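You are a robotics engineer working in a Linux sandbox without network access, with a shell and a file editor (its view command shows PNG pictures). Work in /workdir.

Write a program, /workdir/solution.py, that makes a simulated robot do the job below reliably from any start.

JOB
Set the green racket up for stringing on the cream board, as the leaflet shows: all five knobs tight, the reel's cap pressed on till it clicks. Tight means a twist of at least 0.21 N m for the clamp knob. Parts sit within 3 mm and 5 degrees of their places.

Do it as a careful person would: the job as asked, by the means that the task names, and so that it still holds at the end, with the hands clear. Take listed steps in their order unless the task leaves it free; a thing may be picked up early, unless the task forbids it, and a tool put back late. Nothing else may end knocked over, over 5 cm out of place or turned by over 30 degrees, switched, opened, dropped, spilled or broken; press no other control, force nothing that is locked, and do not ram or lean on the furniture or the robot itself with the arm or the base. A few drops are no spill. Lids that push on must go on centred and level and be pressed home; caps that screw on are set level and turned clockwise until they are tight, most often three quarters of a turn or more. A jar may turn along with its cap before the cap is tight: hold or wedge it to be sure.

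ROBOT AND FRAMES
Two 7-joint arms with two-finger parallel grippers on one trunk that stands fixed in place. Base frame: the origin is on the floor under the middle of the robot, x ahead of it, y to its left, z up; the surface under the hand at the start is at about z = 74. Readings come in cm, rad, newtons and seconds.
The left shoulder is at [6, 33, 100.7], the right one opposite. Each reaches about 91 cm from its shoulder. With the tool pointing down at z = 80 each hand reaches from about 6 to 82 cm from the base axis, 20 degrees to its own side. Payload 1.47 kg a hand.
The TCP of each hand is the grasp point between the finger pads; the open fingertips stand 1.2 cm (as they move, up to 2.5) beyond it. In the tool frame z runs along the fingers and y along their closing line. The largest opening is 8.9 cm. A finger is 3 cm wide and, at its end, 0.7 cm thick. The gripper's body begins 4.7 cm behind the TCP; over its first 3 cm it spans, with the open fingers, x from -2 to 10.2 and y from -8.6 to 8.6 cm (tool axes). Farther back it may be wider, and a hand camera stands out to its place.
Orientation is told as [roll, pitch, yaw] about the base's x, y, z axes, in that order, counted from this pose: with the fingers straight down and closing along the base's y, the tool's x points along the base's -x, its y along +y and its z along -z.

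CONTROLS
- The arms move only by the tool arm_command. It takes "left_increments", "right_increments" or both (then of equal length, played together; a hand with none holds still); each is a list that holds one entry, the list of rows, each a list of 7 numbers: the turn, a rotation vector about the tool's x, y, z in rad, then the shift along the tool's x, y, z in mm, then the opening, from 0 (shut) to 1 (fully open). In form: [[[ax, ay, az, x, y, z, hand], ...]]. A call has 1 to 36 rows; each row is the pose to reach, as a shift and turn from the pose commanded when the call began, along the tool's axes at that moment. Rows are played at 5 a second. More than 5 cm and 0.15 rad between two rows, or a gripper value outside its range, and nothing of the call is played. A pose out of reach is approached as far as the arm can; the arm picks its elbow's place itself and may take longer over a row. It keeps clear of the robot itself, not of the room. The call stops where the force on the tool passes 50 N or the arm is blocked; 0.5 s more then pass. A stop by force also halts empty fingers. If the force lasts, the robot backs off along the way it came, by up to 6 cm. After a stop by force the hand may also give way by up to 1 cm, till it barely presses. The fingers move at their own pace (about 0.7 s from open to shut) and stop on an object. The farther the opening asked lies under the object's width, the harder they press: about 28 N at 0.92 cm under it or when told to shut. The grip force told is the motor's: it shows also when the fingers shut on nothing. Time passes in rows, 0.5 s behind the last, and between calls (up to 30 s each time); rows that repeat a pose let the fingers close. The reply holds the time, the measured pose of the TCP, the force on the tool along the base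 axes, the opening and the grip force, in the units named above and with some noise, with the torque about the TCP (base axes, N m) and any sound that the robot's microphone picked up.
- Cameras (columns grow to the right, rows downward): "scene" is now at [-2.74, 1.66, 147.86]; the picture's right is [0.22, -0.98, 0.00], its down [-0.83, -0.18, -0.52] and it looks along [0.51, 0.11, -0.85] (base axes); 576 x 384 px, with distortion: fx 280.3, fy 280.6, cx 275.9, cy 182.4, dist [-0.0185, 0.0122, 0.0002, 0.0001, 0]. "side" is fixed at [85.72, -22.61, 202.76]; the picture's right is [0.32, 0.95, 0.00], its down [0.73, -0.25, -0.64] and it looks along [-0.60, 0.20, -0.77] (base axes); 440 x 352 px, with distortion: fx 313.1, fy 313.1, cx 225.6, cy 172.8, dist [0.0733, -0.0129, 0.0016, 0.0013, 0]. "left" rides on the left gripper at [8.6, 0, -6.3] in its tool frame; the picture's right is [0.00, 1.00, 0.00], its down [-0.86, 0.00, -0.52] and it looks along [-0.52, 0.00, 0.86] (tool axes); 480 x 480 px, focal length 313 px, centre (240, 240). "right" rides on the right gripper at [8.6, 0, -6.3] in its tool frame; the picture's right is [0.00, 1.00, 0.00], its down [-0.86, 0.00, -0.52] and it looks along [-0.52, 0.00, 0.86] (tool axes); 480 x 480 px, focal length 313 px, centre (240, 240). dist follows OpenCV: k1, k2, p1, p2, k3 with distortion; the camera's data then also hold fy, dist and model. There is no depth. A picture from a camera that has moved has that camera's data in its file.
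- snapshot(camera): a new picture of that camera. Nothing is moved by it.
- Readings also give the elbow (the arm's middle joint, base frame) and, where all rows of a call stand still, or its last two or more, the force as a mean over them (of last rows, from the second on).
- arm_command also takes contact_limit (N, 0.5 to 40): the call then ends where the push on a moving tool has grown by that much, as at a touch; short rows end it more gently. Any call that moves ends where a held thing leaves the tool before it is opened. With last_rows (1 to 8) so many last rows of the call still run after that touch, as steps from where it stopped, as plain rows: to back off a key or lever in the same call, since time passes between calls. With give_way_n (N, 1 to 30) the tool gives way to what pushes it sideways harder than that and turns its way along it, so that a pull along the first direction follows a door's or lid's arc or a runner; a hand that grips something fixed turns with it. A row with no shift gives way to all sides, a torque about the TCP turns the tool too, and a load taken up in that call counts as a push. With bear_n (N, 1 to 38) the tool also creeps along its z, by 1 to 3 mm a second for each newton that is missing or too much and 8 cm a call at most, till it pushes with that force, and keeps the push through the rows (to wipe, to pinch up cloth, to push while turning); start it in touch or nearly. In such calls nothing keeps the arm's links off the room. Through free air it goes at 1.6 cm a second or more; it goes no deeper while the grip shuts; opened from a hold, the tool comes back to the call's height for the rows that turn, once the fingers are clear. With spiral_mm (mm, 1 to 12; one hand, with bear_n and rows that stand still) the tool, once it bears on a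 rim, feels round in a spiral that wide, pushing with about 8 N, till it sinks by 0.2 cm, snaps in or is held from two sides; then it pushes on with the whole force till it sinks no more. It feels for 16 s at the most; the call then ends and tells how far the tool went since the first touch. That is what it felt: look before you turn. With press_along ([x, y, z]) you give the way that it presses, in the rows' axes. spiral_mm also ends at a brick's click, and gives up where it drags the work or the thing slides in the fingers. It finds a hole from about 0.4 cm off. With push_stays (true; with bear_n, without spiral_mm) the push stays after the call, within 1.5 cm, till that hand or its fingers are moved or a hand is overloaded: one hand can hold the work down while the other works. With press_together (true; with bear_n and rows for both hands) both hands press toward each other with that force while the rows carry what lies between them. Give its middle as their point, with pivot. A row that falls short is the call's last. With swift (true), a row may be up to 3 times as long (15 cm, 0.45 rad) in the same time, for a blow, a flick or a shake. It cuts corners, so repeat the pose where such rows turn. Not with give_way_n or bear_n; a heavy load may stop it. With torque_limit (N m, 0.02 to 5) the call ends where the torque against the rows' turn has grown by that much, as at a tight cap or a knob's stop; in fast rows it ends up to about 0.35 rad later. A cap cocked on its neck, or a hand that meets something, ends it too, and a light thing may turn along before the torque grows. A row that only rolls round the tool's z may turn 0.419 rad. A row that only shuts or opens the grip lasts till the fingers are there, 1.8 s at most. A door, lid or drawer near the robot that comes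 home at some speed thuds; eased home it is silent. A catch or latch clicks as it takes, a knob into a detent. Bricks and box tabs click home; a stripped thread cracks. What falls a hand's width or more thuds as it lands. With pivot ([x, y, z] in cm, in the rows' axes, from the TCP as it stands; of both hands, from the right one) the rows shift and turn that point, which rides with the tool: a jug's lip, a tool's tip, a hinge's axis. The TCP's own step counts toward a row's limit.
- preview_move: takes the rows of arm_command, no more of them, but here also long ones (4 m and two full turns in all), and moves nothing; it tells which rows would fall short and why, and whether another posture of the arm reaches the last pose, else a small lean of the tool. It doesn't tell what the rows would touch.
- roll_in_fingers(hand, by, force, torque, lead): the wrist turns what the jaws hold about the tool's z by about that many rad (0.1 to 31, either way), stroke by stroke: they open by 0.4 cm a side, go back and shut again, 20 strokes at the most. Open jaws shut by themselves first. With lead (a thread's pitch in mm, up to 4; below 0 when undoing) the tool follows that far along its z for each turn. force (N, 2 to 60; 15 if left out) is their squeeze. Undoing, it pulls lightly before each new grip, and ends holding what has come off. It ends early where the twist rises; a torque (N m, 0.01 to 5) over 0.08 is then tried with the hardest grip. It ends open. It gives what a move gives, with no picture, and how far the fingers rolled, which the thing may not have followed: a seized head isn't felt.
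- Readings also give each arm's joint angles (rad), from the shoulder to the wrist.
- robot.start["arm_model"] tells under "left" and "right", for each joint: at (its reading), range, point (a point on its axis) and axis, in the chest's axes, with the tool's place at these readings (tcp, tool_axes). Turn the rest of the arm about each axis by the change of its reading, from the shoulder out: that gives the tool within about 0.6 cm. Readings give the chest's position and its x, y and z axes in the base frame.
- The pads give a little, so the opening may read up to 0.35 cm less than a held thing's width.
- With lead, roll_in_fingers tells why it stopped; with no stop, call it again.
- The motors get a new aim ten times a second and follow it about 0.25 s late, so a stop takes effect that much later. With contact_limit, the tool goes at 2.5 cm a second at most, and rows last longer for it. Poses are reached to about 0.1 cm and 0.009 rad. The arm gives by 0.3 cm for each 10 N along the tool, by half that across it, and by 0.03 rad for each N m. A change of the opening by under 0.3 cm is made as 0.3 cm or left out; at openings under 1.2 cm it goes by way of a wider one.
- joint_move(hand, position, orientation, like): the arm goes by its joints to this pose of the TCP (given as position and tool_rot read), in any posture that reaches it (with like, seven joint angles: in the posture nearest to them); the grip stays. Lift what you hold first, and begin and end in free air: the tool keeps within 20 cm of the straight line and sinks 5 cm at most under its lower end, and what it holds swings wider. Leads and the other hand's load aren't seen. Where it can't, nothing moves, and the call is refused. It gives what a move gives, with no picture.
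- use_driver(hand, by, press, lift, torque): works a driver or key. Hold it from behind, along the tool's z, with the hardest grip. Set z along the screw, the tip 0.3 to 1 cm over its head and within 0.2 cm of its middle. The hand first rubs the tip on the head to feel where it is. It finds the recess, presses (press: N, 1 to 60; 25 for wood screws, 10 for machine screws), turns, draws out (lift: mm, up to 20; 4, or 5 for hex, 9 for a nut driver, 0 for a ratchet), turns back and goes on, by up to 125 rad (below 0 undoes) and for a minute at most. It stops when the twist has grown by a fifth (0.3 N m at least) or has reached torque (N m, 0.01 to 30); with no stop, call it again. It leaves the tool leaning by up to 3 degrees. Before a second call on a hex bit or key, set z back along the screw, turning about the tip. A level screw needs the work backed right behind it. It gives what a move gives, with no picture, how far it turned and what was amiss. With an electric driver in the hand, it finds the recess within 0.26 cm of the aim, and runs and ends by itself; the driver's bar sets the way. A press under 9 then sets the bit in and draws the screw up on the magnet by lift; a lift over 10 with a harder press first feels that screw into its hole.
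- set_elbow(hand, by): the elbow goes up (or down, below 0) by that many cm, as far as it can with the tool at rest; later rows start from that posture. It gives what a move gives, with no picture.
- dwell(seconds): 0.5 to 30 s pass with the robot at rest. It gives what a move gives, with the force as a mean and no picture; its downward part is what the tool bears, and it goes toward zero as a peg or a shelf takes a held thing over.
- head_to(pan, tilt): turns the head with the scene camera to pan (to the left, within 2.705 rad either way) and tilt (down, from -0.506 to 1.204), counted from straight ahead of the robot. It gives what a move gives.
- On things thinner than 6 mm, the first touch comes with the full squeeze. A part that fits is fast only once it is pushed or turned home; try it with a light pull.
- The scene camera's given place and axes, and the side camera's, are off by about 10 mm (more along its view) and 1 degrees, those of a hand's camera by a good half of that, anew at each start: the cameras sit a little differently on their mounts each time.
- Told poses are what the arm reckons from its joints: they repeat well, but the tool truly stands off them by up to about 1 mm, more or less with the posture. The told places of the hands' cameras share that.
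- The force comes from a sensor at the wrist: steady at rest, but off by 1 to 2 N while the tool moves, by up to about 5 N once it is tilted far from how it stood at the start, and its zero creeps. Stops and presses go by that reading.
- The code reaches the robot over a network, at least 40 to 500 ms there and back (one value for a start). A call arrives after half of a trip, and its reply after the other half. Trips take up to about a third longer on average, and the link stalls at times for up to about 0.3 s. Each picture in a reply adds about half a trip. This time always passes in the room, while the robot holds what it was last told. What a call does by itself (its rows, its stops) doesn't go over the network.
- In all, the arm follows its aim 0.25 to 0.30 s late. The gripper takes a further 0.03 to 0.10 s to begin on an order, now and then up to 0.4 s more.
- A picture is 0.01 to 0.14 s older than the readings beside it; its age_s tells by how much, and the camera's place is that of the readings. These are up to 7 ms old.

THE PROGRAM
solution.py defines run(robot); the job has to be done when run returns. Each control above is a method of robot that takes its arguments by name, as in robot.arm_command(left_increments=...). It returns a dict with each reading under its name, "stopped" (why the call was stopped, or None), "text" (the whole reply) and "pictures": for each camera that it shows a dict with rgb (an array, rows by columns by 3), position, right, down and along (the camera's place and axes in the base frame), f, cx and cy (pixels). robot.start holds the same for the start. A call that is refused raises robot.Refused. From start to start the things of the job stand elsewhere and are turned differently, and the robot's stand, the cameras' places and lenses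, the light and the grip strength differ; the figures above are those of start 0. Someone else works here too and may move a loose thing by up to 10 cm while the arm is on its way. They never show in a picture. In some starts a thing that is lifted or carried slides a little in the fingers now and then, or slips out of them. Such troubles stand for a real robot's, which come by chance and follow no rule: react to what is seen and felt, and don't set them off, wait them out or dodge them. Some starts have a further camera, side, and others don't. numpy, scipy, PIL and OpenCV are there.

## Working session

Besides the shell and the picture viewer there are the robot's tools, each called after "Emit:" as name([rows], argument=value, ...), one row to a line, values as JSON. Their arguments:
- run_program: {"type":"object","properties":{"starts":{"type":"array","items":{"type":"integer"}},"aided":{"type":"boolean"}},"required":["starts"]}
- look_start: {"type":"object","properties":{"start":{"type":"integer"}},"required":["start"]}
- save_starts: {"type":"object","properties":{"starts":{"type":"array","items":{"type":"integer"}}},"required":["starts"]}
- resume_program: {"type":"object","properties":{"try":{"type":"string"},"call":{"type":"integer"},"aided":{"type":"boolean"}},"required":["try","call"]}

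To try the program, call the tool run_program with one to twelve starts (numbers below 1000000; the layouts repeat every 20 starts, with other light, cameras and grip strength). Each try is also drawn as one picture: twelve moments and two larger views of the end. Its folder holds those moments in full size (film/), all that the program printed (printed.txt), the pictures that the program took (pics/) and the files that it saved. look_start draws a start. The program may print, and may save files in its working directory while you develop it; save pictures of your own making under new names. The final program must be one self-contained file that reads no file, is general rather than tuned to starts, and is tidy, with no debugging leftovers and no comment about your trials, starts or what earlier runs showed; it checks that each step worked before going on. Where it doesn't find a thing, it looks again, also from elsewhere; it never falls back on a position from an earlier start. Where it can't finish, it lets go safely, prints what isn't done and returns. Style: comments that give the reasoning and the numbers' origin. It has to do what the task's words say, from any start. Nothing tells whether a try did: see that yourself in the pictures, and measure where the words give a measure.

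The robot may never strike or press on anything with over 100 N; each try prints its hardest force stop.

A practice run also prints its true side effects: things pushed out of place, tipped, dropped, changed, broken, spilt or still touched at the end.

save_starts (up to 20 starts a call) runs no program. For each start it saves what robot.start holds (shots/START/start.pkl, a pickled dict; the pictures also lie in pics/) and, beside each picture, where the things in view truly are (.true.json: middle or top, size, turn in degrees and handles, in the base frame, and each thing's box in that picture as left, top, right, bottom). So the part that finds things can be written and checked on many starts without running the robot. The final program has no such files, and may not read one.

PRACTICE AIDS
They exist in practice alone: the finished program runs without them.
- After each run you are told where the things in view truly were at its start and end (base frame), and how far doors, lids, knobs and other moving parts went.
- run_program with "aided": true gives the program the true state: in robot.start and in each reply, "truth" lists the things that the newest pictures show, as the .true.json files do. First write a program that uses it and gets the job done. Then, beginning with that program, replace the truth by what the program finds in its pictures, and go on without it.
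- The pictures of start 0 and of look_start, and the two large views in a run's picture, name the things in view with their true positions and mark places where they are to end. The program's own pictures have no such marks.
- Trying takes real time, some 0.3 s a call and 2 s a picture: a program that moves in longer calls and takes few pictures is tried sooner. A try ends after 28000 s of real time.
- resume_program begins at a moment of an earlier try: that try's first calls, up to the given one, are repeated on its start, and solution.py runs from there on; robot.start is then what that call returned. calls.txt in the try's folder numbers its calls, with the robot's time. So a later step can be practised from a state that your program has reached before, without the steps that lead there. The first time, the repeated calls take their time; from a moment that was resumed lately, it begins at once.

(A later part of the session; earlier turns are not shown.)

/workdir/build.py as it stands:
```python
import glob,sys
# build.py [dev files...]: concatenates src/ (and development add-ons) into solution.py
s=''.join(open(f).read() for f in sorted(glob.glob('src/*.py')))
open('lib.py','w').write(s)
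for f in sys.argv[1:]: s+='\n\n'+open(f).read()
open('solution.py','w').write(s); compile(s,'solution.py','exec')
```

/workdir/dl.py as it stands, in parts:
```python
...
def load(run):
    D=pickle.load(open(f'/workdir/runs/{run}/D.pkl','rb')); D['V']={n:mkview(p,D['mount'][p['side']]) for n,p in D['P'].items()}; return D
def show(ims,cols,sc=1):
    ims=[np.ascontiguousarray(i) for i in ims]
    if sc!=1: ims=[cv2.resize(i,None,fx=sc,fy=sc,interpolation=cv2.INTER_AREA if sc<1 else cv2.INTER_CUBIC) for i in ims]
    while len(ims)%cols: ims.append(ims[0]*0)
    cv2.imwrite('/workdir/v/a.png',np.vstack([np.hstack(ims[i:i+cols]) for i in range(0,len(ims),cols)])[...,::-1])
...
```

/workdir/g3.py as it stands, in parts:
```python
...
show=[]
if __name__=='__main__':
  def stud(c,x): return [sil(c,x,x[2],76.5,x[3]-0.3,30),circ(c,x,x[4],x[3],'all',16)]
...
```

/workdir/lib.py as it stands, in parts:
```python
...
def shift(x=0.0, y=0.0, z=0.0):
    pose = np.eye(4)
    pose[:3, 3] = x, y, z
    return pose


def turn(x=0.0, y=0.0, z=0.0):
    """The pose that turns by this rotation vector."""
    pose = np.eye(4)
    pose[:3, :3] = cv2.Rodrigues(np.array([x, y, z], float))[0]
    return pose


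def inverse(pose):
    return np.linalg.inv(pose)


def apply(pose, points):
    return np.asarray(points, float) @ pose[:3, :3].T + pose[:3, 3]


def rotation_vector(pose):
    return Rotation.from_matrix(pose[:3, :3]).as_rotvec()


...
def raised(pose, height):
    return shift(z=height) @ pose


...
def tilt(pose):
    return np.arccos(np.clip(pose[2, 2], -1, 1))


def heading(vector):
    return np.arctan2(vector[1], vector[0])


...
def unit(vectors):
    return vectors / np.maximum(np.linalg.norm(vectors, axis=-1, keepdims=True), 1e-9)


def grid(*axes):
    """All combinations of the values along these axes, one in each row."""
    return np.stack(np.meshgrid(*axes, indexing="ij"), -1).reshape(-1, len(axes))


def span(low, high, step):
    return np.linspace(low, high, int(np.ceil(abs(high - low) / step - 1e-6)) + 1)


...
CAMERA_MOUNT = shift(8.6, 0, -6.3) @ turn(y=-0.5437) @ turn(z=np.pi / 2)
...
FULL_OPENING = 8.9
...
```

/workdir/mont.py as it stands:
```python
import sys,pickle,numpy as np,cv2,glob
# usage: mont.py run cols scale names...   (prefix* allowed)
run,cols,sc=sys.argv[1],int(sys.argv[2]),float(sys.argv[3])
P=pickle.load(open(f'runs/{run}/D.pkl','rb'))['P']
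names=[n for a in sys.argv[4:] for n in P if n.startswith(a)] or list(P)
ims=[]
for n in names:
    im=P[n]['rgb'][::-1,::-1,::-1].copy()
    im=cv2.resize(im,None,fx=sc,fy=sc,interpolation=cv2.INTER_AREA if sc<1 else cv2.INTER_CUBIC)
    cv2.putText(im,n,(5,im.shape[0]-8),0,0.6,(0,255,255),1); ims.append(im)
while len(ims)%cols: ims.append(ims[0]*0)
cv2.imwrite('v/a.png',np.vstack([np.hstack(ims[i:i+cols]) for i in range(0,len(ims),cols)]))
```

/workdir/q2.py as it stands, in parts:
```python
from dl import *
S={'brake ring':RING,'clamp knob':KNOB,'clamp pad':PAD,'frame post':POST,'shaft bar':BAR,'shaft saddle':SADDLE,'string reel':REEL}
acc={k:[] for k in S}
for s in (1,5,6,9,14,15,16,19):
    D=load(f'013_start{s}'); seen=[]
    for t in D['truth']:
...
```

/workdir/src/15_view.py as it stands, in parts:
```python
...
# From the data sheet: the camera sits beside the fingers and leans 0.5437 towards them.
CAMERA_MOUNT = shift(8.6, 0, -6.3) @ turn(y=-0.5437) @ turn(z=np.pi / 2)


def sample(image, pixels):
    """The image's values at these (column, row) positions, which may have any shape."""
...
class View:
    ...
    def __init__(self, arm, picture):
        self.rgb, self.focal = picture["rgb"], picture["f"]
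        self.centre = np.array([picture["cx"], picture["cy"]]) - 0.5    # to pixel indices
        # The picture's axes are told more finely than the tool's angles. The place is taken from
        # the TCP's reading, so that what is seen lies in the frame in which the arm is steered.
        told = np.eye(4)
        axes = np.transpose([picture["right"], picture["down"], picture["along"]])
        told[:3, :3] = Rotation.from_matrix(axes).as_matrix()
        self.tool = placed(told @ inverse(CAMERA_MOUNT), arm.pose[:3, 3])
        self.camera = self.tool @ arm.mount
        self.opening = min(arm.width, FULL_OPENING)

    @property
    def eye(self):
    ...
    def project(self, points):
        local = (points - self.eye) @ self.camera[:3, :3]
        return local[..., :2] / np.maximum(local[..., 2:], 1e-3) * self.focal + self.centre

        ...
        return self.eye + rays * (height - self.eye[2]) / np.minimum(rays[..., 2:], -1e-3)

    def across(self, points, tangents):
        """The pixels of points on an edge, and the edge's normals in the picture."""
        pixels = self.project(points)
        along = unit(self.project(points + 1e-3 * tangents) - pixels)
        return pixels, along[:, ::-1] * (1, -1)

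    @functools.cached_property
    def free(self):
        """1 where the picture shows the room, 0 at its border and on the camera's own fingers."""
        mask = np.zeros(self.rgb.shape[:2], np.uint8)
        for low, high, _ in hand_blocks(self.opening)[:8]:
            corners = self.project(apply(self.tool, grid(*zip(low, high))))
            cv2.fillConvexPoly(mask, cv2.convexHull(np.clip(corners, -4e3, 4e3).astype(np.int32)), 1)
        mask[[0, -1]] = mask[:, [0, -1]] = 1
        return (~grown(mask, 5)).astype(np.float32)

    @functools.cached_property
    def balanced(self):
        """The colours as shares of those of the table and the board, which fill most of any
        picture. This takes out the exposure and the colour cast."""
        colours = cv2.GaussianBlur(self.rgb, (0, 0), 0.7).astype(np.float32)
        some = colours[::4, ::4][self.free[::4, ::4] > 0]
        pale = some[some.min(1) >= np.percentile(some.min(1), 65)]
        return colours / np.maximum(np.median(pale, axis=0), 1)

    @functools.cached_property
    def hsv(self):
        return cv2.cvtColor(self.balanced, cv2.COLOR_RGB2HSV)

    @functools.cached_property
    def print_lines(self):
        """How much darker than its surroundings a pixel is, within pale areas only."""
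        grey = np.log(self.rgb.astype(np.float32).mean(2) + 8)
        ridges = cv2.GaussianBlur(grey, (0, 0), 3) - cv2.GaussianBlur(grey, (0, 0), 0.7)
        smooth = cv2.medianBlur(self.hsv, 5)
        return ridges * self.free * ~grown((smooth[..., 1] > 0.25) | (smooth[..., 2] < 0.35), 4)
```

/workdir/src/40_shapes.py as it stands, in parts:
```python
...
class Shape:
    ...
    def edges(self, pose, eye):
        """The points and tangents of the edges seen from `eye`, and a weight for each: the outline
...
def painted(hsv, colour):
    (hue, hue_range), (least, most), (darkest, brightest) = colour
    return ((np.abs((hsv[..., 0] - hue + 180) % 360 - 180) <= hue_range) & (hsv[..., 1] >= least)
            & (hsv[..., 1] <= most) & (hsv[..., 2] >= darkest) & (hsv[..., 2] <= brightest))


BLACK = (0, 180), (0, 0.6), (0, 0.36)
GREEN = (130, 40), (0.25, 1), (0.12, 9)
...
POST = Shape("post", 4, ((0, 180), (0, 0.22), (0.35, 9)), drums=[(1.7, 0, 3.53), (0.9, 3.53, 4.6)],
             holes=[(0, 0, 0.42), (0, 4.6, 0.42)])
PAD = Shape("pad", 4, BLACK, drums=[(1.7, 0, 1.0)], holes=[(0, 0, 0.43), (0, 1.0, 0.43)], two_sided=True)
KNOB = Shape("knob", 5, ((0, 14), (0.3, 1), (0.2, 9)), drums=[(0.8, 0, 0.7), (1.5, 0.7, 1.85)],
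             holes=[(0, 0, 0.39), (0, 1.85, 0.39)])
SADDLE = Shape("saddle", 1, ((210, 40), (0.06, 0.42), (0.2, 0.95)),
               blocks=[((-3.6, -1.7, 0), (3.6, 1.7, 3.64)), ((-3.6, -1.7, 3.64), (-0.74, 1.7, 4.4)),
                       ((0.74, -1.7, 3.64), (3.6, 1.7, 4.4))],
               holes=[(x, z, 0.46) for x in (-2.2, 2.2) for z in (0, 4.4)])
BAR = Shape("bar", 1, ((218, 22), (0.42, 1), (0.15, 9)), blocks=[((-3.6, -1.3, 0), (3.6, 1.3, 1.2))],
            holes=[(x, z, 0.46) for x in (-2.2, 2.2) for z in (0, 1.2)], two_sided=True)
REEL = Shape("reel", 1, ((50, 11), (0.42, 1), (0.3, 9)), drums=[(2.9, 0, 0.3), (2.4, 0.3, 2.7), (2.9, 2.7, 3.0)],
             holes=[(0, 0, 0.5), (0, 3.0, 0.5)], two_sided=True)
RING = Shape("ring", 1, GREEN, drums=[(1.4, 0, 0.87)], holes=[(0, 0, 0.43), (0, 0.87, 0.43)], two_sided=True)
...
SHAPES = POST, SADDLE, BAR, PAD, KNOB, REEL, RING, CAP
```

```bash
cd /workdir && python3 - <<'E'
import re
s=open('src/40_shapes.py').read()
s=s.replace('BLACK = (0, 180), (0, 0.6), (0, 0.36)','BLACK = (0, 180), (0, 0.5), (0, 0.44)')
s=s.replace('((210, 40), (0.06, 0.42), (0.2, 0.95))','((213, 35), (0.08, 0.35), (0.3, 1.2))')
s=s.replace('((218, 22), (0.42, 1), (0.15, 9))','((220, 20), (0.36, 1), (0.2, 9))')
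s=s.replace('((50, 11), (0.42, 1), (0.3, 9))','((50, 9), (0.35, 1), (0.4, 9))')
s=s.replace('((0, 14), (0.3, 1), (0.2, 9))','((-2, 12), (0.25, 1), (0.25, 9))')
open('src/40_shapes.py','w').write(s)
s=open('src/15_view.py').read()
s=s.replace('''        self.opening = min(arm.width, FULL_OPENING)
''','''        self.opening = min(arm.width, FULL_OPENING)
        self.fields = {}
''')
s=s.replace('''    def across(self''','''    def scale(self, point):
        """Pixels for each cm at this point."""
        return self.focal / max((point - self.eye) @ self.camera[:3, 2], 3.0)

    def sees(self, points):
        return sample(self.free, self.project(np.asarray(points, float))) > 0.9

    def across(self''')
s+='''
    @functools.cached_property
    def smooth(self):
        return cv2.GaussianBlur(self.rgb.astype(np.float32), (0, 0), 0.6)

    @functools.cached_property
    def directions(self):
        """Along each edge, the cosine and sine of twice its normal's angle; elsewhere zero."""
        logs = np.log(self.smooth + 12)
        right, down = (cv2.Sobel(logs, -1, *order) / 8 for order in ((1, 0), (0, 1)))
        doubled = np.dstack([(right ** 2 - down ** 2).mean(2), (2 * right * down).mean(2)])
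        strength = np.sqrt(np.linalg.norm(doubled, axis=2)) + 1e-6
        crest = (strength / cv2.dilate(strength, np.ones((3, 3)))) ** 6
        return doubled * (crest * self.free / (strength ** 2 + FAINT_EDGE ** 2))[..., None]

    def edge_field(self, blur):
        """The directions spread over `blur` pixels, scaled so that a lone edge reads about 1."""
        blur = 1.4 ** round(np.log(max(blur, 1)) / np.log(1.4))
        if blur not in self.fields:
            self.fields[blur] = cv2.GaussianBlur(self.directions, (0, 0), blur) * np.float32(1.8 * blur)
        return self.fields[blur]
'''
s=s.replace('''turn(z=np.pi / 2)
''','''turn(z=np.pi / 2)
FAINT_EDGE = 0.025      # a change of brightness for each pixel that just stands out of the grain
''')
open('src/15_view.py','w').write(s)
E
cat > src/45_seeing.py <<'E'


# --------------------------------------------------------------- fitting shapes to pictures

class Part:
    """A shape at a pose. `support` is the share of its edges that the pictures confirm."""

    def __init__(self, shape, pose, support=1.0):
        self.shape, self.pose, self.support = shape, pose, support

    @property
    def centre(self):
        return apply(self.pose, self.shape.middle)

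    @property
    def skin(self):
        return apply(self.pose, self.shape.skin)


def find_edges(view, points, tangents, radius):
    """Looks up to `radius` pixels across each expected edge for the nearest clear one. Gives the
    pixels, the normals, how far off the edge was found and how clear it is (0 to 1)."""
    pixels, normals = view.across(points, tangents)
    step = max(0.5, radius / 12)
    offsets = step * np.arange(-int(radius / step) - 2, int(radius / step) + 3)
    probes = pixels[:, None] + normals[:, None] * offsets[:, None]
    along = normals[:, None, ::-1] * (1, -1)
    before, after = sample(view.smooth, probes - along), sample(view.smooth, probes + along)
    colours = (before + after + sample(view.smooth, probes)) / 3
    change = np.sqrt(((colours[:, 2:] - colours[:, :-2]) ** 2).mean(2)) / (2 * step)
    rows, middle = np.arange(len(points)), change[:, 1:-1]
    strength = middle / (colours[:, 2:-2].mean(2) + 12)
    lengthwise = np.sqrt(((after - before)[:, 2:-2] ** 2).mean(2)) / 2
    clear = strength ** 2 / (strength ** 2 + FAINT_EDGE ** 2) * middle ** 2 / (middle ** 2 + 2 * lengthwise ** 2 + 1e-6)
    clear *= (middle >= change[:, :-2]) & (middle > change[:, 2:])
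    best = (clear * strength ** 0.25 * np.exp(-(offsets[2:-2] / radius) ** 2)).argmax(1)
    low, peak, high = (change[rows, best + k] for k in range(3))
    between = np.clip((high - low) / np.maximum(4 * peak - 2 * low - 2 * high, 1e-6), -0.5, 0.5)
    return pixels, normals, offsets[best + 2] + step * between, clear[rows, best]


def refine(shape, pose, views, radii=(0.5, 0.35, 0.25, 0.18, 0.12, 0.12), firmness=(0.3, 0.3, 0.3, 1, 1, 1)):
    """Moves the shape till its edges lie on those in the pictures, searching `radii` cm around
    them in turn. `firmness` holds it to the given pose, along and about each base axis."""
    moved, firmness = np.zeros(6), np.diag(np.square(firmness, dtype=float))
    for radius in radii:
        centre = apply(pose, shape.middle)
        matrix, vector, confirmed, expected = firmness.copy(), -firmness @ moved, 0.0, 1e-6
        for view in views:
            points, tangents, weights = shape.edges(pose, view.eye)
            seen = view.sees(points)
            if seen.sum() < 0.25 * len(seen):
                continue
            points, tangents, weights, scale = points[seen], tangents[seen], weights[seen], view.scale(centre)
            pixels, normals, offsets, clear = find_edges(view, points, tangents, max(radius * scale, 1.5))
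            # How many pixels an edge moves along its normal when its point moves by a cm.
            depth = (points - view.eye) @ view.camera[:3, 2]
            pull = np.c_[view.focal * normals, -((pixels - view.centre) * normals).sum(1)] / depth[:, None]
            pull = pull @ view.camera[:3, :3].T
            slope = np.c_[pull, np.cross(points - centre, pull)]
            # Edges count less the farther off they are found: they may belong to something else.
            trust = weights * clear / (1 + (offsets / max(0.6 * radius * scale, 0.7)) ** 2) ** 2
            matrix += slope.T @ (slope * trust[:, None])
            vector += slope.T @ (offsets * trust)
            confirmed += weights @ (clear * np.exp(-(offsets / (0.7 + 0.05 * scale)) ** 2 / 2))
            expected += weights.sum()
        step = np.linalg.solve(matrix, vector)
        moved += step
        pose = shift(*(centre + step[:3])) @ turn(*step[3:]) @ shift(*-centre) @ pose
    return Part(shape, pose, confirmed / expected)


def edge_scores(shape, pose, offsets, views, spacing):
    """How well the shape's edges match the pictures at each of these small shifts of the pose."""
    centre = apply(pose, shape.middle)
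    total, count = np.zeros(len(offsets)), np.zeros(len(offsets))
    for view in views:
        middles = view.project(centre + offsets)
        seen = sample(view.free, middles)
        if not seen.any():
            continue
        points, tangents, weights = shape.edges(pose, view.eye)
        pixels, normals = view.across(points, tangents)
        doubled = np.c_[normals[:, 0] ** 2 - normals[:, 1] ** 2, 2 * normals.prod(1)] * weights[:, None]
        probes = (middles - view.project(centre)).astype(np.float32)[:, None] + pixels.astype(np.float32)
        found = sample(view.edge_field(0.6 * spacing * view.scale(centre)), probes)
        total += seen * (found.reshape(len(offsets), -1) @ doubled.ravel().astype(np.float32)) / weights.sum()
        count += seen
    return total / (count + 0.5)


def attitudes(shape, upright_only):
    """Orientations in which the shape may lie, close enough together for `refine` to take over."""
    if shape.blocks:
        faces = [turn(), turn(x=np.pi)][:2 - shape.two_sided]
        faces += [] if upright_only else [turn(x=np.pi / 2), turn(y=np.pi / 2)]
        return [turn(z=yaw) @ face for face in faces for yaw in np.arange(0, 2 * np.pi, np.pi / 16)
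                if yaw < np.pi or abs(face[2, 2]) < 0.5]
    tilts = [0, np.pi] if upright_only else span(0, np.pi, np.pi / 8)
    return [turn(z=yaw) @ turn(y=lean) for lean in tilts if lean < 1.6 or not shape.two_sided
            for yaw in np.linspace(0, 2 * np.pi, int(16 * np.sin(lean)) + 1, endpoint=False)]


def colour_share(part, views):
    """The share of the part's inner picture that has its colour."""
    inner = part.centre + 0.7 * (part.skin[::17] - part.centre)
    shares = [painted(sample(view.hsv, view.project(inner[seen])), part.shape.colour).mean()
              for view in views for seen in [view.sees(inner)] if seen.mean() > 0.5]
    return np.mean(shares) if shares else 0.0


def search(shape, seed, views, floor):
    """The best fit of the shape with its middle near `seed`. Most parts stand upright, so other
    attitudes are tried only if that does not fit well."""
    spacing = 0.3 if shape.reach < 3.2 else 0.4
    offsets = spacing * grid(range(-3, 4), range(-3, 4), range(-3, 4))
    best = Part(shape, shift(*seed), 0.0)
    for upright_only in (True, False):
        guesses = []
        for attitude in attitudes(shape, upright_only):
            pose = shift(*seed) @ attitude @ shift(*-shape.middle)
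            lift = max(floor + 2 * spacing - (shape.skin @ pose[2, :3] + pose[2, 3]).min(), 0)
            scores = edge_scores(shape, raised(pose, lift), offsets, views, spacing)
            guesses.append((scores.max(), shift(*offsets[scores.argmax()]) @ raised(pose, lift)))
        for _, pose in sorted(guesses, key=lambda guess: -guess[0])[:2 if upright_only else 5]:
            best = max(best, refine(shape, pose, views), key=lambda part: part.support)
        if best.support > 0.72:
            break
    return best


def peaks(values, radius, least):
    """The cells of a map that are higher than `least` and than all cells within `radius`."""
    top = cv2.dilate(values, cv2.getStructuringElement(cv2.MORPH_ELLIPSE, (2 * radius + 1,) * 2))
    cells = np.argwhere((values >= top) & (values > least))
    return cells[np.argsort(-values[tuple(cells.T)])]


def colour_seeds(shape, views, middle, radius, floor):
    """Places at which the pictures agree on a spot of the shape's colour and about its size."""
    step = 0.4
    xs, ys, zs = span(-radius, radius, step), span(-radius, radius, step), floor + span(0.4, 4.4, 0.5)
    points = grid(middle[0] + xs, middle[1] + ys, zs).reshape(len(xs), len(ys), len(zs), 3)
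    total, count = 0.0, 0.0
    for view in views:
        mask = painted(view.hsv, shape.colour).astype(np.float32) * view.free
        size = 0.5 * shape.reach * view.scale(middle)
        spots = cv2.GaussianBlur(mask, (0, 0), size) - cv2.GaussianBlur(mask, (0, 0), 3 * size)
        values = sample(np.dstack([spots * view.free, view.free]), view.project(points))
        total, count = total + values[..., 0], count + values[..., 1]
    votes = (total / (count + 0.5) * (count > 1.5)).astype(np.float32)
    return [points[i, j, votes[i, j].argmax()] for i, j in peaks(votes.max(2), 4, 0.12)]


def edge_seeds(shape, views, middle, radius, floor, upright_only):
    """Places at which the shape's edges match. The posts are nearly as pale as the table, so
    their colour does not give them away."""
    step, cells = 0.4, 20
    tiles = int(np.ceil(2 * radius / (cells * step)))
    ticks = step * (np.arange(cells) - (cells - 1) / 2)
    offsets = grid(ticks, ticks, [0, 0.4, 0.8])
    scores = np.zeros((tiles * cells, tiles * cells), np.float32)
    places = np.zeros(scores.shape + (3,))
    poses = [turn()] if upright_only else [turn(z=yaw) @ turn(y=np.pi / 2) for yaw in np.arange(12) * np.pi / 6]
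    for (i, j), attitude in itertools.product(np.ndindex(tiles, tiles), poses):
        centre = np.r_[middle[:2] + cells * step * (np.array([i, j]) - (tiles - 1) / 2),
                       floor - ((shape.skin - shape.middle) @ attitude[2, :3]).min()]
        found = edge_scores(shape, shift(*centre) @ attitude @ shift(*-shape.middle), offsets, views, step)
        found, tile = found.reshape(cells, cells, 3), np.s_[i * cells:(i + 1) * cells, j * cells:(j + 1) * cells]
        better = found.max(2) > scores[tile]
        scores[tile][better] = found.max(2)[better]
        places[tile][better] = (centre + offsets).reshape(cells, cells, 3, 3)[better, found.argmax(2)[better]]
    return [places[i, j] for i, j in peaks(scores, 5, 0.15)]
E
cat > q3.py <<'E'
from dl import *
import sys
S={'brake ring':RING,'clamp knob':KNOB,'clamp pad':PAD,'frame post':POST,'shaft bar':BAR,'shaft saddle':SADDLE,'string reel':REEL}
def truth(D):
    out=[]
    for t in D['truth']:
        if t['name'] in S and not any(np.linalg.norm(np.subtract(t['centre'],c['centre']))<1 for c in out): out.append(t)
    return out
if __name__=='__main__':
  for s in map(int,sys.argv[1:]):
    D=load(f'013_start{s}'); T=truth(D)
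    for h,c in (('left',(6,50,-1)),('right',(-1,-34,-1))):
        B=D['board'][h]; mid=apply(B,c); fl=B[2,3]-2.1; V=[v for n,v in D['V'].items() if n.startswith(h[0]+'s')]
        for sh in SHAPES:
            t0=time.process_time()
            seeds=(edge_seeds(sh,V,mid,24,fl,True)[:5]+edge_seeds(sh,V,mid,24,fl,False)[:3] if h=='right' else []) if sh is POST else colour_seeds(sh,V,mid,24,fl)[:sh.count+2]
            t1=time.process_time(); out=[]
            for sd in seeds:
                p=search(sh,sd,V,fl); cs=colour_share(p,V)
                m=min(T,key=lambda t:np.linalg.norm(t['centre']-p.centre)); e=p.centre-m['centre']
                out.append(f"{p.support:.2f}/{cs:.2f} t{np.degrees(tilt(p.pose)):.0f} "+(f"{m['name'][-4:]}{m['tilt']:.0f} {e}" if np.linalg.norm(e)<1.5 else f"? {p.centre.round(0)}"))
            if out: print(s,h[0],sh.name,f'{t1-t0:.1f} {time.process_time()-t1:.1f}',' | '.join(out))
E
sed -i 's/v.opening=p\[.opening.\]; return v/v.opening=p["opening"]; v.fields={}; return v/' dl.py
export OMP_NUM_THREADS=1; python3 build.py && python3 q3.py 5 15
```

```text
5 l saddle 0.4 1.5 0.51/0.96 t5 ddle13 [-0.09  0.32 -0.12]
5 l bar 0.3 0.1 0.87/0.97 t1  bar0 [-0.03  0.03 -0.05]
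5 l pad 0.2 1.9 0.37/0.78 t7 ? [65. 22. 78.] | 0.54/0.98 t53 ? [29. 27. 75.] | 0.53/0.98 t91 ? [28. 55. 78.] | 0.28/0.53 t66 ? [40. 36. 76.] | 0.45/0.59 t43 ? [65. 70. 77.] | 0.43/0.27 t54 ? [29. 68. 76.]
5 l knob 0.2 0.8 0.65/0.82 t90 ? [64. 34. 75.]
5 l reel 0.2 0.1 0.84/0.94 t0 reel0 [-0.05  0.   -0.03]
5 l ring 0.2 0.4 0.88/0.96 t5 ring0 [-0.01  0.01  0.03] | 0.43/0.77 t64 ? [64. 71. 76.]
5 l cap 0.2 1.7 0.45/1.00 t4 ? [65. 22. 78.] | 0.72/0.75 t3 ? [39. 36. 75.] | 0.35/0.81 t90 ? [28. 55. 77.]
5 r post 7.8 2.8 0.81/0.96 t0 post0 [0.   0.03 0.01] | 0.80/0.89 t0 post0 [ 0.02  0.02 -0.01] | 0.83/0.90 t0 post0 [ 0.    0.03 -0.  ] | 0.75/0.99 t22 post23 [-0.    0.03  0.05] | 0.34/0.00 t159 ? [ 43. -41.  76.] | 0.81/0.96 t0 post0 [0.   0.03 0.01] | 0.40/0.08 t68 ? [ 64. -19.  77.] | 0.33/0.00 t162 ? [ 43. -41.  76.]
5 r pad 0.1 1.1 0.89/1.00 t29  pad25 [ 0.02  0.01 -0.02] | 0.88/0.98 t3  pad0 [-0.03 -0.02 -0.04] | 0.89/1.00 t4  pad0 [ 0.01  0.01 -0.02] | 0.90/1.00 t3  pad0 [-0.    0.01 -0.01] | 0.47/1.00 t42 ? [ 21. -42.  78.] | 0.49/1.00 t43 ? [ 21. -32.  78.]
5 r knob 0.2 1.3 0.72/0.86 t45 knob44 [-0.07  0.01 -0.05] | 0.37/0.93 t136 ? [ 53. -60.  75.] | 0.77/0.74 t2 knob0 [0.02 0.   0.04] | 0.74/0.61 t3 ? [ 43. -42.  76.] | 0.79/0.62 t2 ? [ 42. -36.  76.]
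5 r ring 0.1 1.0 0.55/0.77 t64 ? [ 66. -19.  78.] | 0.41/0.11 t89 ? [ 56. -32.  77.] | 0.44/0.14 t3 ? [ 64. -44.  76.]
5 r cap 0.1 1.6 0.39/0.99 t45  pad25 [-0.33  0.29  0.77] | 0.35/1.00 t32  pad0 [-0.14 -0.71 -0.13] | 0.35/0.97 t53  pad0 [0.47 0.47 0.5 ]
15 l saddle 0.3 0.3 0.73/0.84 t180 ddle0 [-0.04  0.    0.03]
15 l bar 0.2 0.1 0.93/0.96 t1  bar0 [0.01 0.01 0.03]
15 l pad 0.1 1.4 0.36/0.58 t70 ? [51. 65. 76.] | 0.56/0.98 t43 ? [66. 80. 75.] | 0.35/0.59 t70 ? [49. 55. 76.] | 0.47/0.65 t91 ? [29. 31. 77.] | 0.51/0.69 t90 ? [26. 72. 77.] | 0.50/0.55 t74 ? [64. 32. 77.]
15 l knob 0.1 0.5 0.75/0.93 t44 ? [66. 46. 75.]
15 l reel 0.2 0.0 0.87/0.94 t0 reel0 [-0.07  0.07  0.02]
15 l ring 0.1 0.2 0.92/0.94 t4 ring0 [-0.04  0.02  0.08] | 0.61/0.57 t42 ? [66. 80. 76.]
15 l cap 0.1 1.4 0.62/0.86 t93 ? [52. 64. 75.] | 0.58/0.96 t59 ? [67. 81. 75.] | 0.34/0.62 t67 ? [49. 55. 75.]
15 r post 6.5 2.9 0.83/0.93 t0 post0 [-0.02  0.09 -0.01] | 0.83/0.93 t0 post0 [-0.07  0.08  0.01] | 0.84/0.96 t0 post0 [-0.05  0.05 -0.02] | 0.36/0.00 t157 ? [ 42. -30.  76.] | 0.37/0.00 t138 knob0 [-0.02 -0.55  0.7 ] | 0.72/0.99 t90 post90 [-0.04  0.06 -0.04] | 0.37/0.31 t44 ? [ 42. -12.  77.] | 0.38/0.00 t161 ? [ 42. -30.  76.]
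15 r saddle 0.2 0.7 0.20/0.96 t89 ? [ 18. -16.  80.]
15 r pad 0.1 0.9 0.92/1.00 t2  pad0 [-0.03  0.11  0.  ] | 0.91/1.00 t3  pad0 [-0.04  0.03 -0.02] | 0.93/0.99 t3  pad0 [0.   0.1  0.01] | 0.91/1.00 t28  pad26 [-0.04  0.06  0.01] | 0.45/1.00 t51 ? [ 20. -35.  79.] | 0.39/1.00 t45 ? [ 19. -39.  77.]
15 r knob 0.1 1.9 0.78/0.67 t2 ? [ 42. -31.  76.] | 0.39/0.85 t90 ? [ 53. -50.  76.] | 0.78/0.73 t2 knob0 [-0.07  0.07  0.06] | 0.79/0.71 t3 ? [ 42. -25.  76.] | 0.78/0.75 t3 knob0 [-0.04  0.06  0.07] | 0.44/0.86 t116 ? [ 56. -50.  78.] | 0.55/0.87 t43 ? [ 66. -48.  78.]
15 r ring 0.2 1.1 0.64/0.97 t42 ? [ 65. -10.  78.] | 0.48/0.18 t6 ? [ 61. -32.  77.] | 0.43/0.34 t93 ? [ 56. -24.  78.]
15 r cap 0.1 2.4 0.36/1.00 t169  pad0 [-0.09  0.27 -0.41] | 0.36/0.99 t67  pad0 [0.62 0.26 0.52] | 0.40/0.98 t171  pad0 [ 0.07 -0.02 -0.35]
```

```bash
cd /workdir && python3 - <<'E'
s=open('src/45_seeing.py').read()
a=s.index('def colour_share'); b=s.index('def peaks')
s=s[:a]+'''def stands_out(part, views):
    """How much more of the part's colour there is within its outline than just outside it."""
    shares = []
    for view in views:
        points, _, weights = part.shape.edges(part.pose, view.eye)
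        if view.sees(points).mean() > 0.6:
            pixels, middle = view.project(points), view.project(part.centre)
            hull = cv2.convexHull(pixels.astype(np.float32))[:, 0]
            around = hull + unit(hull - middle) * 0.35 * view.scale(part.centre)
            inner, outer = (painted(sample(view.hsv, where), part.shape.colour).mean()
                            for where in (middle + 0.75 * (hull - middle), around))
            shares.append(inner - outer * (part.shape is not POST))     # the table is as pale as a post
    return np.mean(shares) if shares else 0.0


def polish(part, views):
    """Fits again while that helps, also upside down, and sets level what is nearly so."""
    shape = part.shape
    for _ in range(4):
        flipped = part.pose @ shift(z=shape.height) @ turn(x=np.pi)
        fits = [refine(shape, pose, views) for pose in (part.pose, flipped)[:2 - shape.two_sided]]
        before, part = part.support, max(fits + [part], key=lambda fit: fit.support)
        if part.support < before + 0.01:
            break
    if shape.two_sided and part.pose[2, 2] < 0:
        part.pose = part.pose @ shift(z=shape.height) @ turn(x=np.pi)
    if tilt(part.pose) * shape.reach < 0.2:         # less than the fit can tell
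        level = shift(*part.centre) @ turn(z=heading(part.pose[:3, 0])) @ shift(*-shape.middle)
        part = refine(shape, level, views, (0.18, 0.12, 0.12), (0.3, 0.3, 0.3, 1e4, 1e4, 1))
    return part


def search(shape, seed, views, floor):
    """The best fit of the shape with its middle near `seed`. Most parts stand upright, so other
    attitudes are tried only if that does not fit well."""
    spacing = 0.3 if shape.reach < 3.2 else 0.4
    offsets = spacing * grid(range(-3, 4), range(-3, 4), range(-3, 4))
    best = Part(shape, shift(*seed), 0.0)
    for upright_only in (True, False):
        guesses = []
        for attitude in attitudes(shape, upright_only):
            pose = shift(*seed) @ attitude @ shift(*-shape.middle)
            lift = max(floor + 2 * spacing - (shape.skin @ pose[2, :3] + pose[2, 3]).min(), 0)
            scores = edge_scores(shape, raised(pose, lift), offsets, views, spacing)
            guesses.append((scores.max(), shift(*offsets[scores.argmax()]) @ raised(pose, lift)))
        for _, pose in sorted(guesses, key=lambda guess: -guess[0])[:2 if upright_only else 5]:
            best = max(best, refine(shape, pose, views, (0.7, 0.5, 0.5, 0.35, 0.25, 0.18, 0.12)),
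                       key=lambda part: part.support)
        if best.support > 0.4:
            best = polish(best, views)
        if best.support > 0.72:
            break
    return best


'''+s[b:]
open('src/45_seeing.py','w').write(s)
s=open('q3.py').read().replace('colour_share','stands_out')
s=s.replace("                m=min(","                if p.support*cs<.2: continue\n                m=min(").replace("{e}","{np.linalg.norm(e):.2f}")
open('q3.py','w').write(s)
E
export OMP_NUM_THREADS=1; python3 build.py && (python3 q3.py 1 5 6 9 > o1.txt & python3 q3.py 14 15 16 19 > o2.txt; wait); cat o1.txt o2.txt | cut -c1-230
```

```text
1 l saddle 0.3 2.1 0.74/0.65 t0 ddle0 0.19
1 l bar 0.2 0.1 0.92/1.00 t0  bar0 0.19
1 l knob 0.2 0.2 0.73/0.76 t0 ? [57. 49. 75.]
1 l reel 0.2 0.1 0.87/0.81 t0 reel0 0.18
1 l ring 0.2 0.4 0.90/1.00 t0 ring0 0.18
1 l cap 0.2 1.2 0.78/1.00 t0 ? [79. 37. 75.] | 0.43/0.60 t70 ? [78. 62. 75.] | 0.54/0.66 t0 ? [80. 29. 77.]
1 r post 5.8 2.9 0.83/0.80 t0 post0 0.10 | 0.78/0.83 t0 post0 0.10 | 0.80/0.76 t0 post0 0.11 | 0.81/0.86 t0 post0 0.10
1 r pad 0.1 1.0 0.87/1.00 t0  pad0 0.11 | 0.87/0.93 t0  pad0 0.07 | 0.88/0.92 t0  pad0 0.07 | 0.83/0.98 t29  pad27 0.07
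1 r knob 0.1 1.9 0.74/0.94 t0 knob0 0.08 | 0.74/0.76 t0 ? [ 58. -36.  76.] | 0.74/0.92 t0 knob0 0.08 | 0.77/0.86 t0 ? [ 58. -31.  76.]
1 r cap 0.1 2.0 0.45/0.65 t59  pad27 0.72
5 l saddle 0.3 1.2 0.68/0.93 t12 ddle13 0.09
5 l bar 0.2 0.1 0.86/1.00 t0  bar0 0.07
5 l pad 0.1 1.5 0.57/0.47 t53 ? [29. 27. 75.]
5 l knob 0.1 0.7 0.65/0.75 t90 ? [64. 34. 75.]
5 l reel 0.2 0.1 0.84/0.82 t0 reel0 0.06
5 l ring 0.1 0.3 0.87/1.00 t0 ring0 0.03
5 l cap 0.1 1.7 0.45/0.62 t0 ? [65. 22. 78.] | 0.72/0.96 t0 ? [39. 36. 75.]
5 r post 6.7 3.3 0.80/0.91 t0 post0 0.02 | 0.80/0.78 t0 post0 0.03 | 0.83/0.82 t0 post0 0.02 | 0.75/1.00 t22 post23 0.05 | 0.80/0.92 t0 post0 0.02
5 r pad 0.1 1.3 0.90/0.96 t29  pad25 0.03 | 0.87/1.00 t0  pad0 0.07 | 0.88/0.97 t0  pad0 0.03 | 0.89/0.95 t0  pad0 0.04
5 r knob 0.1 1.6 0.72/0.91 t46 knob44 0.09 | 0.78/0.93 t0 knob0 0.04 | 0.73/0.83 t0 ? [ 43. -42.  76.] | 0.78/0.85 t0 ? [ 42. -36.  76.]
6 l saddle 0.3 0.4 0.76/0.51 t0 ddle0 0.10
6 l bar 0.2 0.1 0.92/0.95 t0  bar0 0.10
6 l pad 0.1 1.9 0.47/0.46 t77 ? [53. 70. 76.]
6 l knob 0.1 0.1 0.76/0.97 t0 ? [61. 53. 76.]
6 l reel 0.2 0.1 0.88/0.78 t0 reel0 0.08
6 l ring 0.1 0.5 0.92/1.00 t0 ring0 0.04
6 l cap 0.1 1.1 0.81/1.00 t0 ? [44. 56. 75.] | 0.61/0.63 t41 ? [62. 86. 75.]
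6 r post 6.6 2.6 0.79/0.90 t0 post0 0.10 | 0.79/0.92 t0 post0 0.11 | 0.80/0.88 t0 post0 0.09 | 0.78/0.86 t0 post0 0.10 | 0.80/0.88 t0 post0 0.09
6 r pad 0.1 1.0 0.83/1.00 t0  pad0 0.16 | 0.82/1.00 t0  pad0 0.20 | 0.83/0.94 t0  pad0 0.15 | 0.82/0.93 t0  pad0 0.18
6 r knob 0.2 3.1 0.72/0.87 t50 knob48 0.13 | 0.73/0.83 t0 ? [ 35. -27.  76.] | 0.74/0.91 t0 knob0 0.09 | 0.73/0.88 t0 ? [ 37. -21.  76.]
6 r ring 0.1 1.1 0.66/0.42 t39 ? [61. -6. 78.]
9 l saddle 0.3 2.2 0.74/0.90 t0 ddle0 0.05
9 l bar 0.2 0.2 0.90/0.95 t0  bar0 0.06
9 l pad 0.2 2.0 0.52/0.40 t40 ? [56. 80. 75.] | 0.58/1.00 t83 ? [54. 37. 80.]
9 l knob 0.1 0.1 0.73/0.87 t0 ? [50. 53. 76.]
9 l reel 0.2 0.1 0.83/0.84 t12 reel12 0.10
9 l ring 0.1 0.4 0.89/1.00 t0 ring0 0.08
9 l cap 0.1 1.0 0.75/1.00 t0 ? [29. 60. 75.] | 0.52/0.62 t59 ? [57. 81. 75.]
9 r post 6.3 2.8 0.79/0.91 t0 post0 0.07 | 0.79/0.92 t0 post0 0.08 | 0.78/0.88 t0 post0 0.04 | 0.79/0.76 t0 post0 0.03 | 0.79/0.76 t0 post0 0.03 | 0.79/0.92 t0 post0 0.08
9 r pad 0.2 1.1 0.82/1.00 t0  pad0 0.06 | 0.84/0.98 t0  pad0 0.10 | 0.84/0.97 t0  pad0 0.07 | 0.83/0.95 t0  pad0 0.09
9 r knob 0.2 3.2 0.72/0.83 t91 knob90 0.08 | 0.72/0.91 t0 knob0 0.09 | 0.73/0.90 t0 ? [ 32. -27.  76.] | 0.71/0.81 t0 ? [ 29. -32.  76.]
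9 r ring 0.1 1.1 0.68/0.49 t40 ? [ 56. -10.  77.]
14 l saddle 0.3 1.3 0.65/0.70 t10 ddle11 0.10
14 l bar 0.2 0.1 0.87/1.00 t0  bar0 0.09
14 l knob 0.1 0.1 0.74/0.98 t0 ? [81. 48. 76.]
14 l reel 0.2 0.1 0.80/0.86 t15 reel15 0.15
14 l ring 0.1 0.3 0.82/1.00 t8 ring0 0.13
14 l cap 0.1 1.5 0.70/1.00 t0 ? [54. 54. 75.] | 0.40/0.56 t136 ? [43. 42. 79.]
14 r post 7.0 2.9 0.77/0.95 t0 post0 0.04 | 0.82/0.88 t0 post0 0.03 | 0.79/0.91 t0 post0 0.03 | 0.68/0.99 t24 post24 0.05 | 0.78/0.94 t0 post0 0.04
14 r pad 0.1 0.7 0.86/1.00 t0  pad0 0.03 | 0.84/1.00 t0  pad0 0.10 | 0.86/0.94 t0  pad0 0.06 | 0.86/0.89 t0  pad0 0.06
14 r knob 0.1 1.4 0.72/0.78 t0 ? [ 55. -39.  76.] | 0.77/0.84 t0 knob0 0.06 | 0.73/0.87 t0 knob0 0.05 | 0.74/0.89 t0 knob0 0.04
14 r ring 0.1 1.0 0.67/0.56 t42 ? [ 80. -16.  78.]
15 l saddle 0.2 0.4 0.73/0.72 t0 ddle0 0.06
15 l bar 0.2 0.1 0.93/0.97 t0  bar0 0.04
15 l knob 0.1 0.8 0.75/0.98 t44 ? [66. 46. 75.]
15 l reel 0.2 0.1 0.87/0.80 t0 reel0 0.10
15 l ring 0.1 0.3 0.92/1.00 t0 ring0 0.10
15 l cap 0.1 2.5 0.70/0.86 t88 ? [52. 64. 75.] | 0.57/0.48 t59 ? [67. 81. 75.]
15 r post 6.6 3.3 0.83/0.91 t0 post0 0.09 | 0.82/0.89 t0 post0 0.10 | 0.84/0.97 t0 post0 0.07 | 0.72/0.99 t90 post90 0.08
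15 r pad 0.1 0.8 0.92/1.00 t0  pad0 0.11 | 0.91/1.00 t0  pad0 0.05 | 0.92/0.99 t0  pad0 0.11 | 0.90/0.99 t28  pad26 0.07
15 r knob 0.1 2.4 0.78/0.87 t0 ? [ 42. -31.  76.] | 0.78/0.92 t0 knob0 0.12 | 0.79/0.98 t0 ? [ 42. -25.  76.] | 0.77/0.88 t0 knob0 0.12
15 r ring 0.1 1.0 0.63/0.45 t41 ? [ 65. -10.  78.]
16 l saddle 0.3 0.6 0.73/0.64 t0 ddle0 0.03
16 l bar 0.2 0.1 0.91/1.00 t0  bar0 0.04
16 l pad 0.1 1.7 0.50/0.46 t23 ? [68. 86. 75.] | 0.48/0.97 t84 ? [65. 39. 79.] | 0.50/0.55 t40 ? [66. 37. 75.]
16 l knob 0.1 0.1 0.79/0.88 t0 ? [40. 68. 75.]
16 l reel 0.2 0.1 0.86/0.81 t0 reel0 0.06
16 l ring 0.1 0.5 0.89/1.00 t0 ring0 0.06
16 l cap 0.1 1.1 0.76/1.00 t0 ? [47. 59. 75.] | 0.56/0.51 t41 ? [67. 86. 75.]
16 r post 6.8 4.5 0.78/0.69 t0 post0 0.07 | 0.79/0.86 t0 post0 0.07 | 0.82/0.83 t0 post0 0.05 | 0.69/0.99 t89 post90 0.03 | 0.69/0.99 t89 post90 0.03
16 r pad 0.2 1.3 0.89/0.95 t0  pad0 0.05 | 0.88/0.93 t0  pad0 0.05 | 0.87/0.96 t0  pad0 0.08 | 0.85/0.98 t31  pad30 0.08
16 r knob 0.2 1.6 0.77/0.89 t0 knob0 0.09 | 0.77/0.85 t0 knob0 0.08 | 0.76/0.84 t0 ? [ 42. -21.  76.] | 0.74/0.81 t0 ? [ 42. -27.  76.] | 0.45/0.52 t42 ? [ 68. -46.  76.]
16 r ring 0.1 0.9 0.66/0.38 t39 ? [65. -5. 78.]
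19 l saddle 0.3 0.4 0.73/0.73 t180 ddle0 0.06
19 l bar 0.2 0.1 0.91/1.00 t0  bar0 0.05
19 l pad 0.1 1.7 0.58/0.42 t55 ? [44. 32. 75.]
19 l knob 0.1 0.1 0.74/0.86 t0 ? [80. 44. 76.]
19 l reel 0.2 0.1 0.88/0.87 t0 reel0 0.04
19 l ring 0.1 0.6 0.91/1.00 t0 ring0 0.08 | 0.44/0.53 t70 ? [78. 77. 75.]
19 l cap 0.1 1.1 0.78/1.00 t0 ? [60. 55. 75.]
19 r post 7.6 5.1 0.70/0.89 t0 post0 0.17 | 0.71/0.93 t0 post0 0.16 | 0.73/0.90 t0 post0 0.16 | 0.72/0.95 t0 post0 0.17 | 0.73/0.90 t0 post0 0.16
19 r pad 0.1 1.6 0.78/0.97 t0  pad0 0.18 | 0.80/1.00 t9  pad0 0.12 | 0.72/0.93 t34  pad28 0.15 | 0.75/1.00 t25  pad21 0.15
19 r knob 0.2 5.6 0.70/0.87 t0 knob0 0.13 | 0.64/0.81 t0 ? [ 56. -36.  76.] | 0.68/0.76 t0 ? [ 57. -31.  76.] | 0.65/0.76 t0 knob0 0.12
19 r cap 0.1 1.6 0.45/0.61 t63  pad21 1.04
```

```bash
cd /workdir && cat > q4.py <<'E'
from q3 import *
for s in (1,5,6,9,14,15,16,19):
    D=load(f'013_start{s}'); T=truth(D); tb=[t for t in D['truth'] if 'board' in t['name']][0]
    for h,c in (('left',(6,50,-1)),('right',(-1,-34,-1))):
        B=D['board'][h]; V=[v for n,v in D['V'].items() if n.startswith(h[0]+'s')]; E=[]
        for t in T:
            sh=S[t['name']]
            if t['tilt'] or sh.blocks or (t['centre'][1]>B[1,3])!=(h=='left'): continue
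            p=refine(sh,shift(*t['centre'])@shift(*-sh.middle),V); E.append(p.centre-t['centre'])
        d=inverse(CAMERA_MOUNT)@D['mount'][h]
        print(s,h[0],len([n for n in D['V'] if n.startswith(h[0]+'b')]),len(V),'err',np.mean(E,0),np.std(E,0),'board',apply(B,(0,11.2,2.2))-tb['centre'],'mount',d[:3,3],rotation_vector(d)*100)
E
python3 q4.py; cat runs/013_start19/log.txt | head; python3 mont.py 013_start19 6 0.5 rb rs lb
```

```text
1 l 5 5 err [ 0.12  0.12 -0.04] [0.01 0.01 0.01] board [ 0.16 -0.04 -0.  ] mount [ 0.38 -0.13  0.61] [ 0.19 -0.74 -0.96]
1 r 5 5 err [0.04 0.07 0.  ] [0.02 0.03 0.03] board [0.01 0.06 0.02] mount [0.32 0.14 0.71] [ 0.53  0.49 -0.05]
5 l 6 5 err [-0.03  0.01 -0.  ] [0.02 0.   0.03] board [-0.03 -0.02  0.04] mount [ 0.   -0.79  1.12] [ 0.83 -0.35  0.74]
5 r 6 5 err [ 0.    0.01 -0.01] [0.02 0.02 0.02] board [ 0.   -0.03  0.04] mount [-0.56  0.05 -0.58] [ 0.61  0.74 -0.89]
6 l 6 5 err [-0.05  0.02 -0.02] [0.01 0.   0.02] board [-0.01 -0.07 -0.01] mount [ 0.16 -0.43  0.26] [0.17 0.27 0.26]
6 r 6 5 err [-0.09  0.03 -0.06] [0.03 0.02 0.03] board [-0.09 -0.07  0.01] mount [ 0.37 -0.12  0.4 ] [-1.35  0.57  0.23]
9 l 6 5 err [ 0.04 -0.06  0.05] [0. 0. 0.] board [-0.08 -0.07  0.04] mount [-0.38 -0.06 -0.32] [-0.51 -0.17 -0.4 ]
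9 r 6 5 err [ 0.02 -0.03 -0.02] [0.03 0.03 0.03] board [-0.03 -0.08  0.02] mount [-0.14 -0.24 -0.5 ] [-0.49  0.67  1.88]
14 l 5 5 err [ 0.07 -0.1  -0.05] [0. 0. 0.] board [ 0.04 -0.17 -0.02] mount [-0.51 -0.73 -0.33] [ 0.21  0.69 -0.09]
14 r 5 5 err [-0.03 -0.01  0.  ] [0.02 0.02 0.02] board [-0.01 -0.09  0.03] mount [ 0.24 -0.19  0.26] [ 0.46  1.15 -0.08]
15 l 6 5 err [-0.05  0.05  0.05] [0.02 0.02 0.03] board [ 0.05 -0.04  0.07] mount [-0.13 -0.81 -0.73] [ 0.85 -0.25 -0.65]
15 r 6 5 err [-0.04  0.07  0.02] [0.02 0.03 0.04] board [-0.01 -0.03  0.05] mount [ 0.18  0.71 -0.73] [-0.37  0.35  0.24]
16 l 6 5 err [-0.02 -0.02  0.04] [0.03 0.02 0.04] board [-0.03 -0.09  0.02] mount [-0.29 -0.04 -0.23] [ 0.25  0.7  -0.83]
16 r 6 5 err [-0.03 -0.02  0.05] [0.01 0.01 0.02] board [-0.01 -0.14  0.12] mount [-0.    0.27  0.6 ] [ 0.27  0.09 -0.21]
19 l 5 5 err [-0.05  0.    0.04] [0.01 0.   0.02] board [-0.06 -0.09  0.05] mount [ 0.59  0.03 -1.38] [-1.22  0.59 -0.31]
19 r 5 5 err [-0.02  0.13 -0.03] [0.03 0.03 0.03] board [-0.15  0.03  0.03] mount [0.09 0.28 0.22] [-0.19  0.15 -0.21]
first [63.82  2.69 76.1 ] 0.74
no view lb 2.6
left 5 [63.057  2.221 76.145] 0.037 [ 0.59  0.03 -1.38] [-0.012  0.006 -0.003] 0.87 26.9
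no view lr -2.3
no view lr 2.3
no view rb 2.6
right 5 [62.989  2.338 76.133] 0.0394 [0.09 0.28 0.22] [-0.002  0.002 -0.002] 0.85 71.8
no view rr -2.3
no view rr 2.3
```

View /workdir/v/a.png

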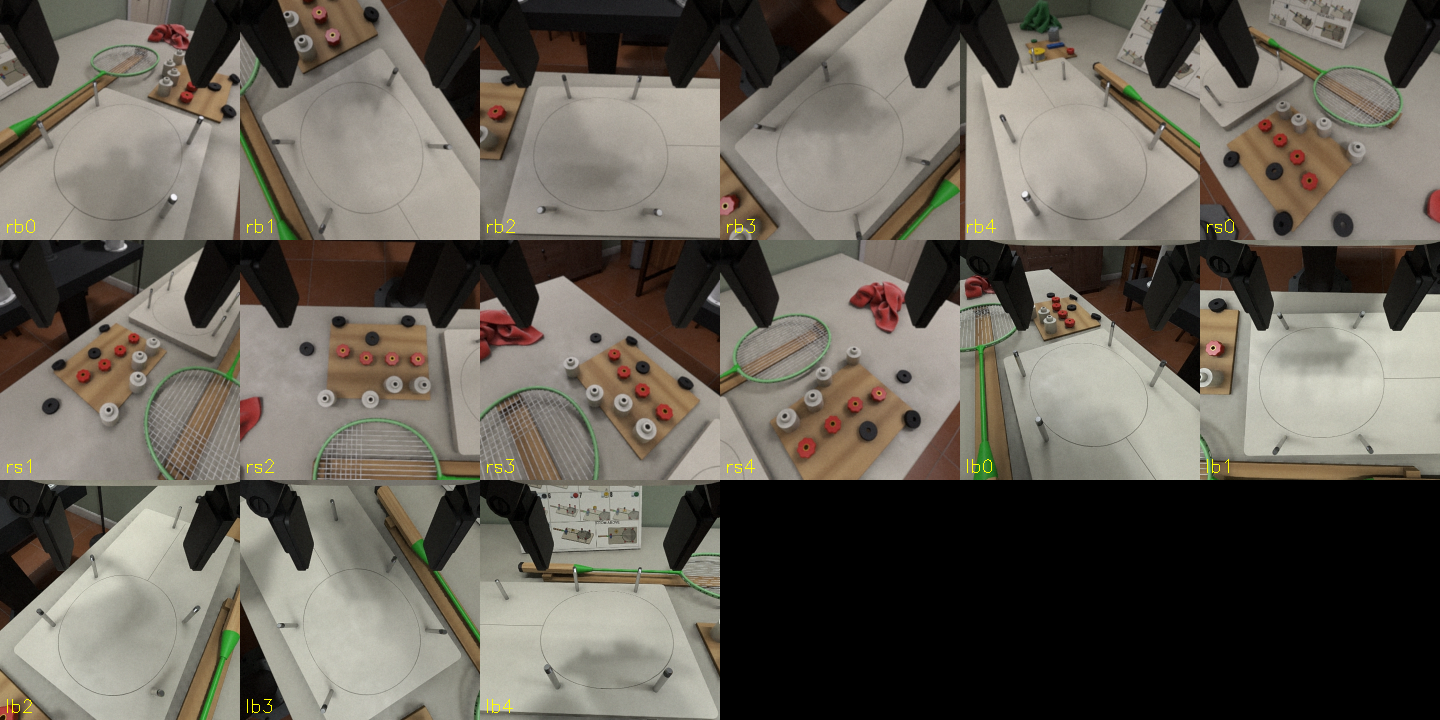

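```bash
cd /workdir && grep -h dip runs/013*/log.txt | head; cat > q5.py <<'E'
from dl import *
D=load('013_start5'); t=[t for t in D['truth'] if 'racket' in t['name']][0]; print(t, D['board'])
ims=[D['V'][n].rgb[::-1,::-1] for n in D['V'] if n[1]=='r']; print([n for n in D['V'] if n[1]=='r'])
show(ims,3,1)
E
python3 q5.py
```

```text
{'name': 'part-strung racket', 'centre': [66.0, -12.1, 77.1], 'size': [66.8, 21.7, 2.4], 'yaw': -90.0, 'tilt': 0, 'foot_top_z': [75.9, 78.3]} {'left': array([[ 1.  , -0.  ,  0.  , 46.49],
       [ 0.  ,  1.  ,  0.  , -3.22],
       [ 0.  ,  0.  ,  1.  , 76.14],
       [ 0.  ,  0.  ,  0.  ,  1.  ]]), 'right': array([[ 1.  , -0.  ,  0.  , 46.52],
       [ 0.  ,  1.  ,  0.  , -3.23],
       [ 0.  ,  0.  ,  1.  , 76.14],
       [ 0.  ,  0.  ,  0.  ,  1.  ]])}
['lr0', 'lr1', 'lr2', 'rr0', 'rr1', 'rr2']
```

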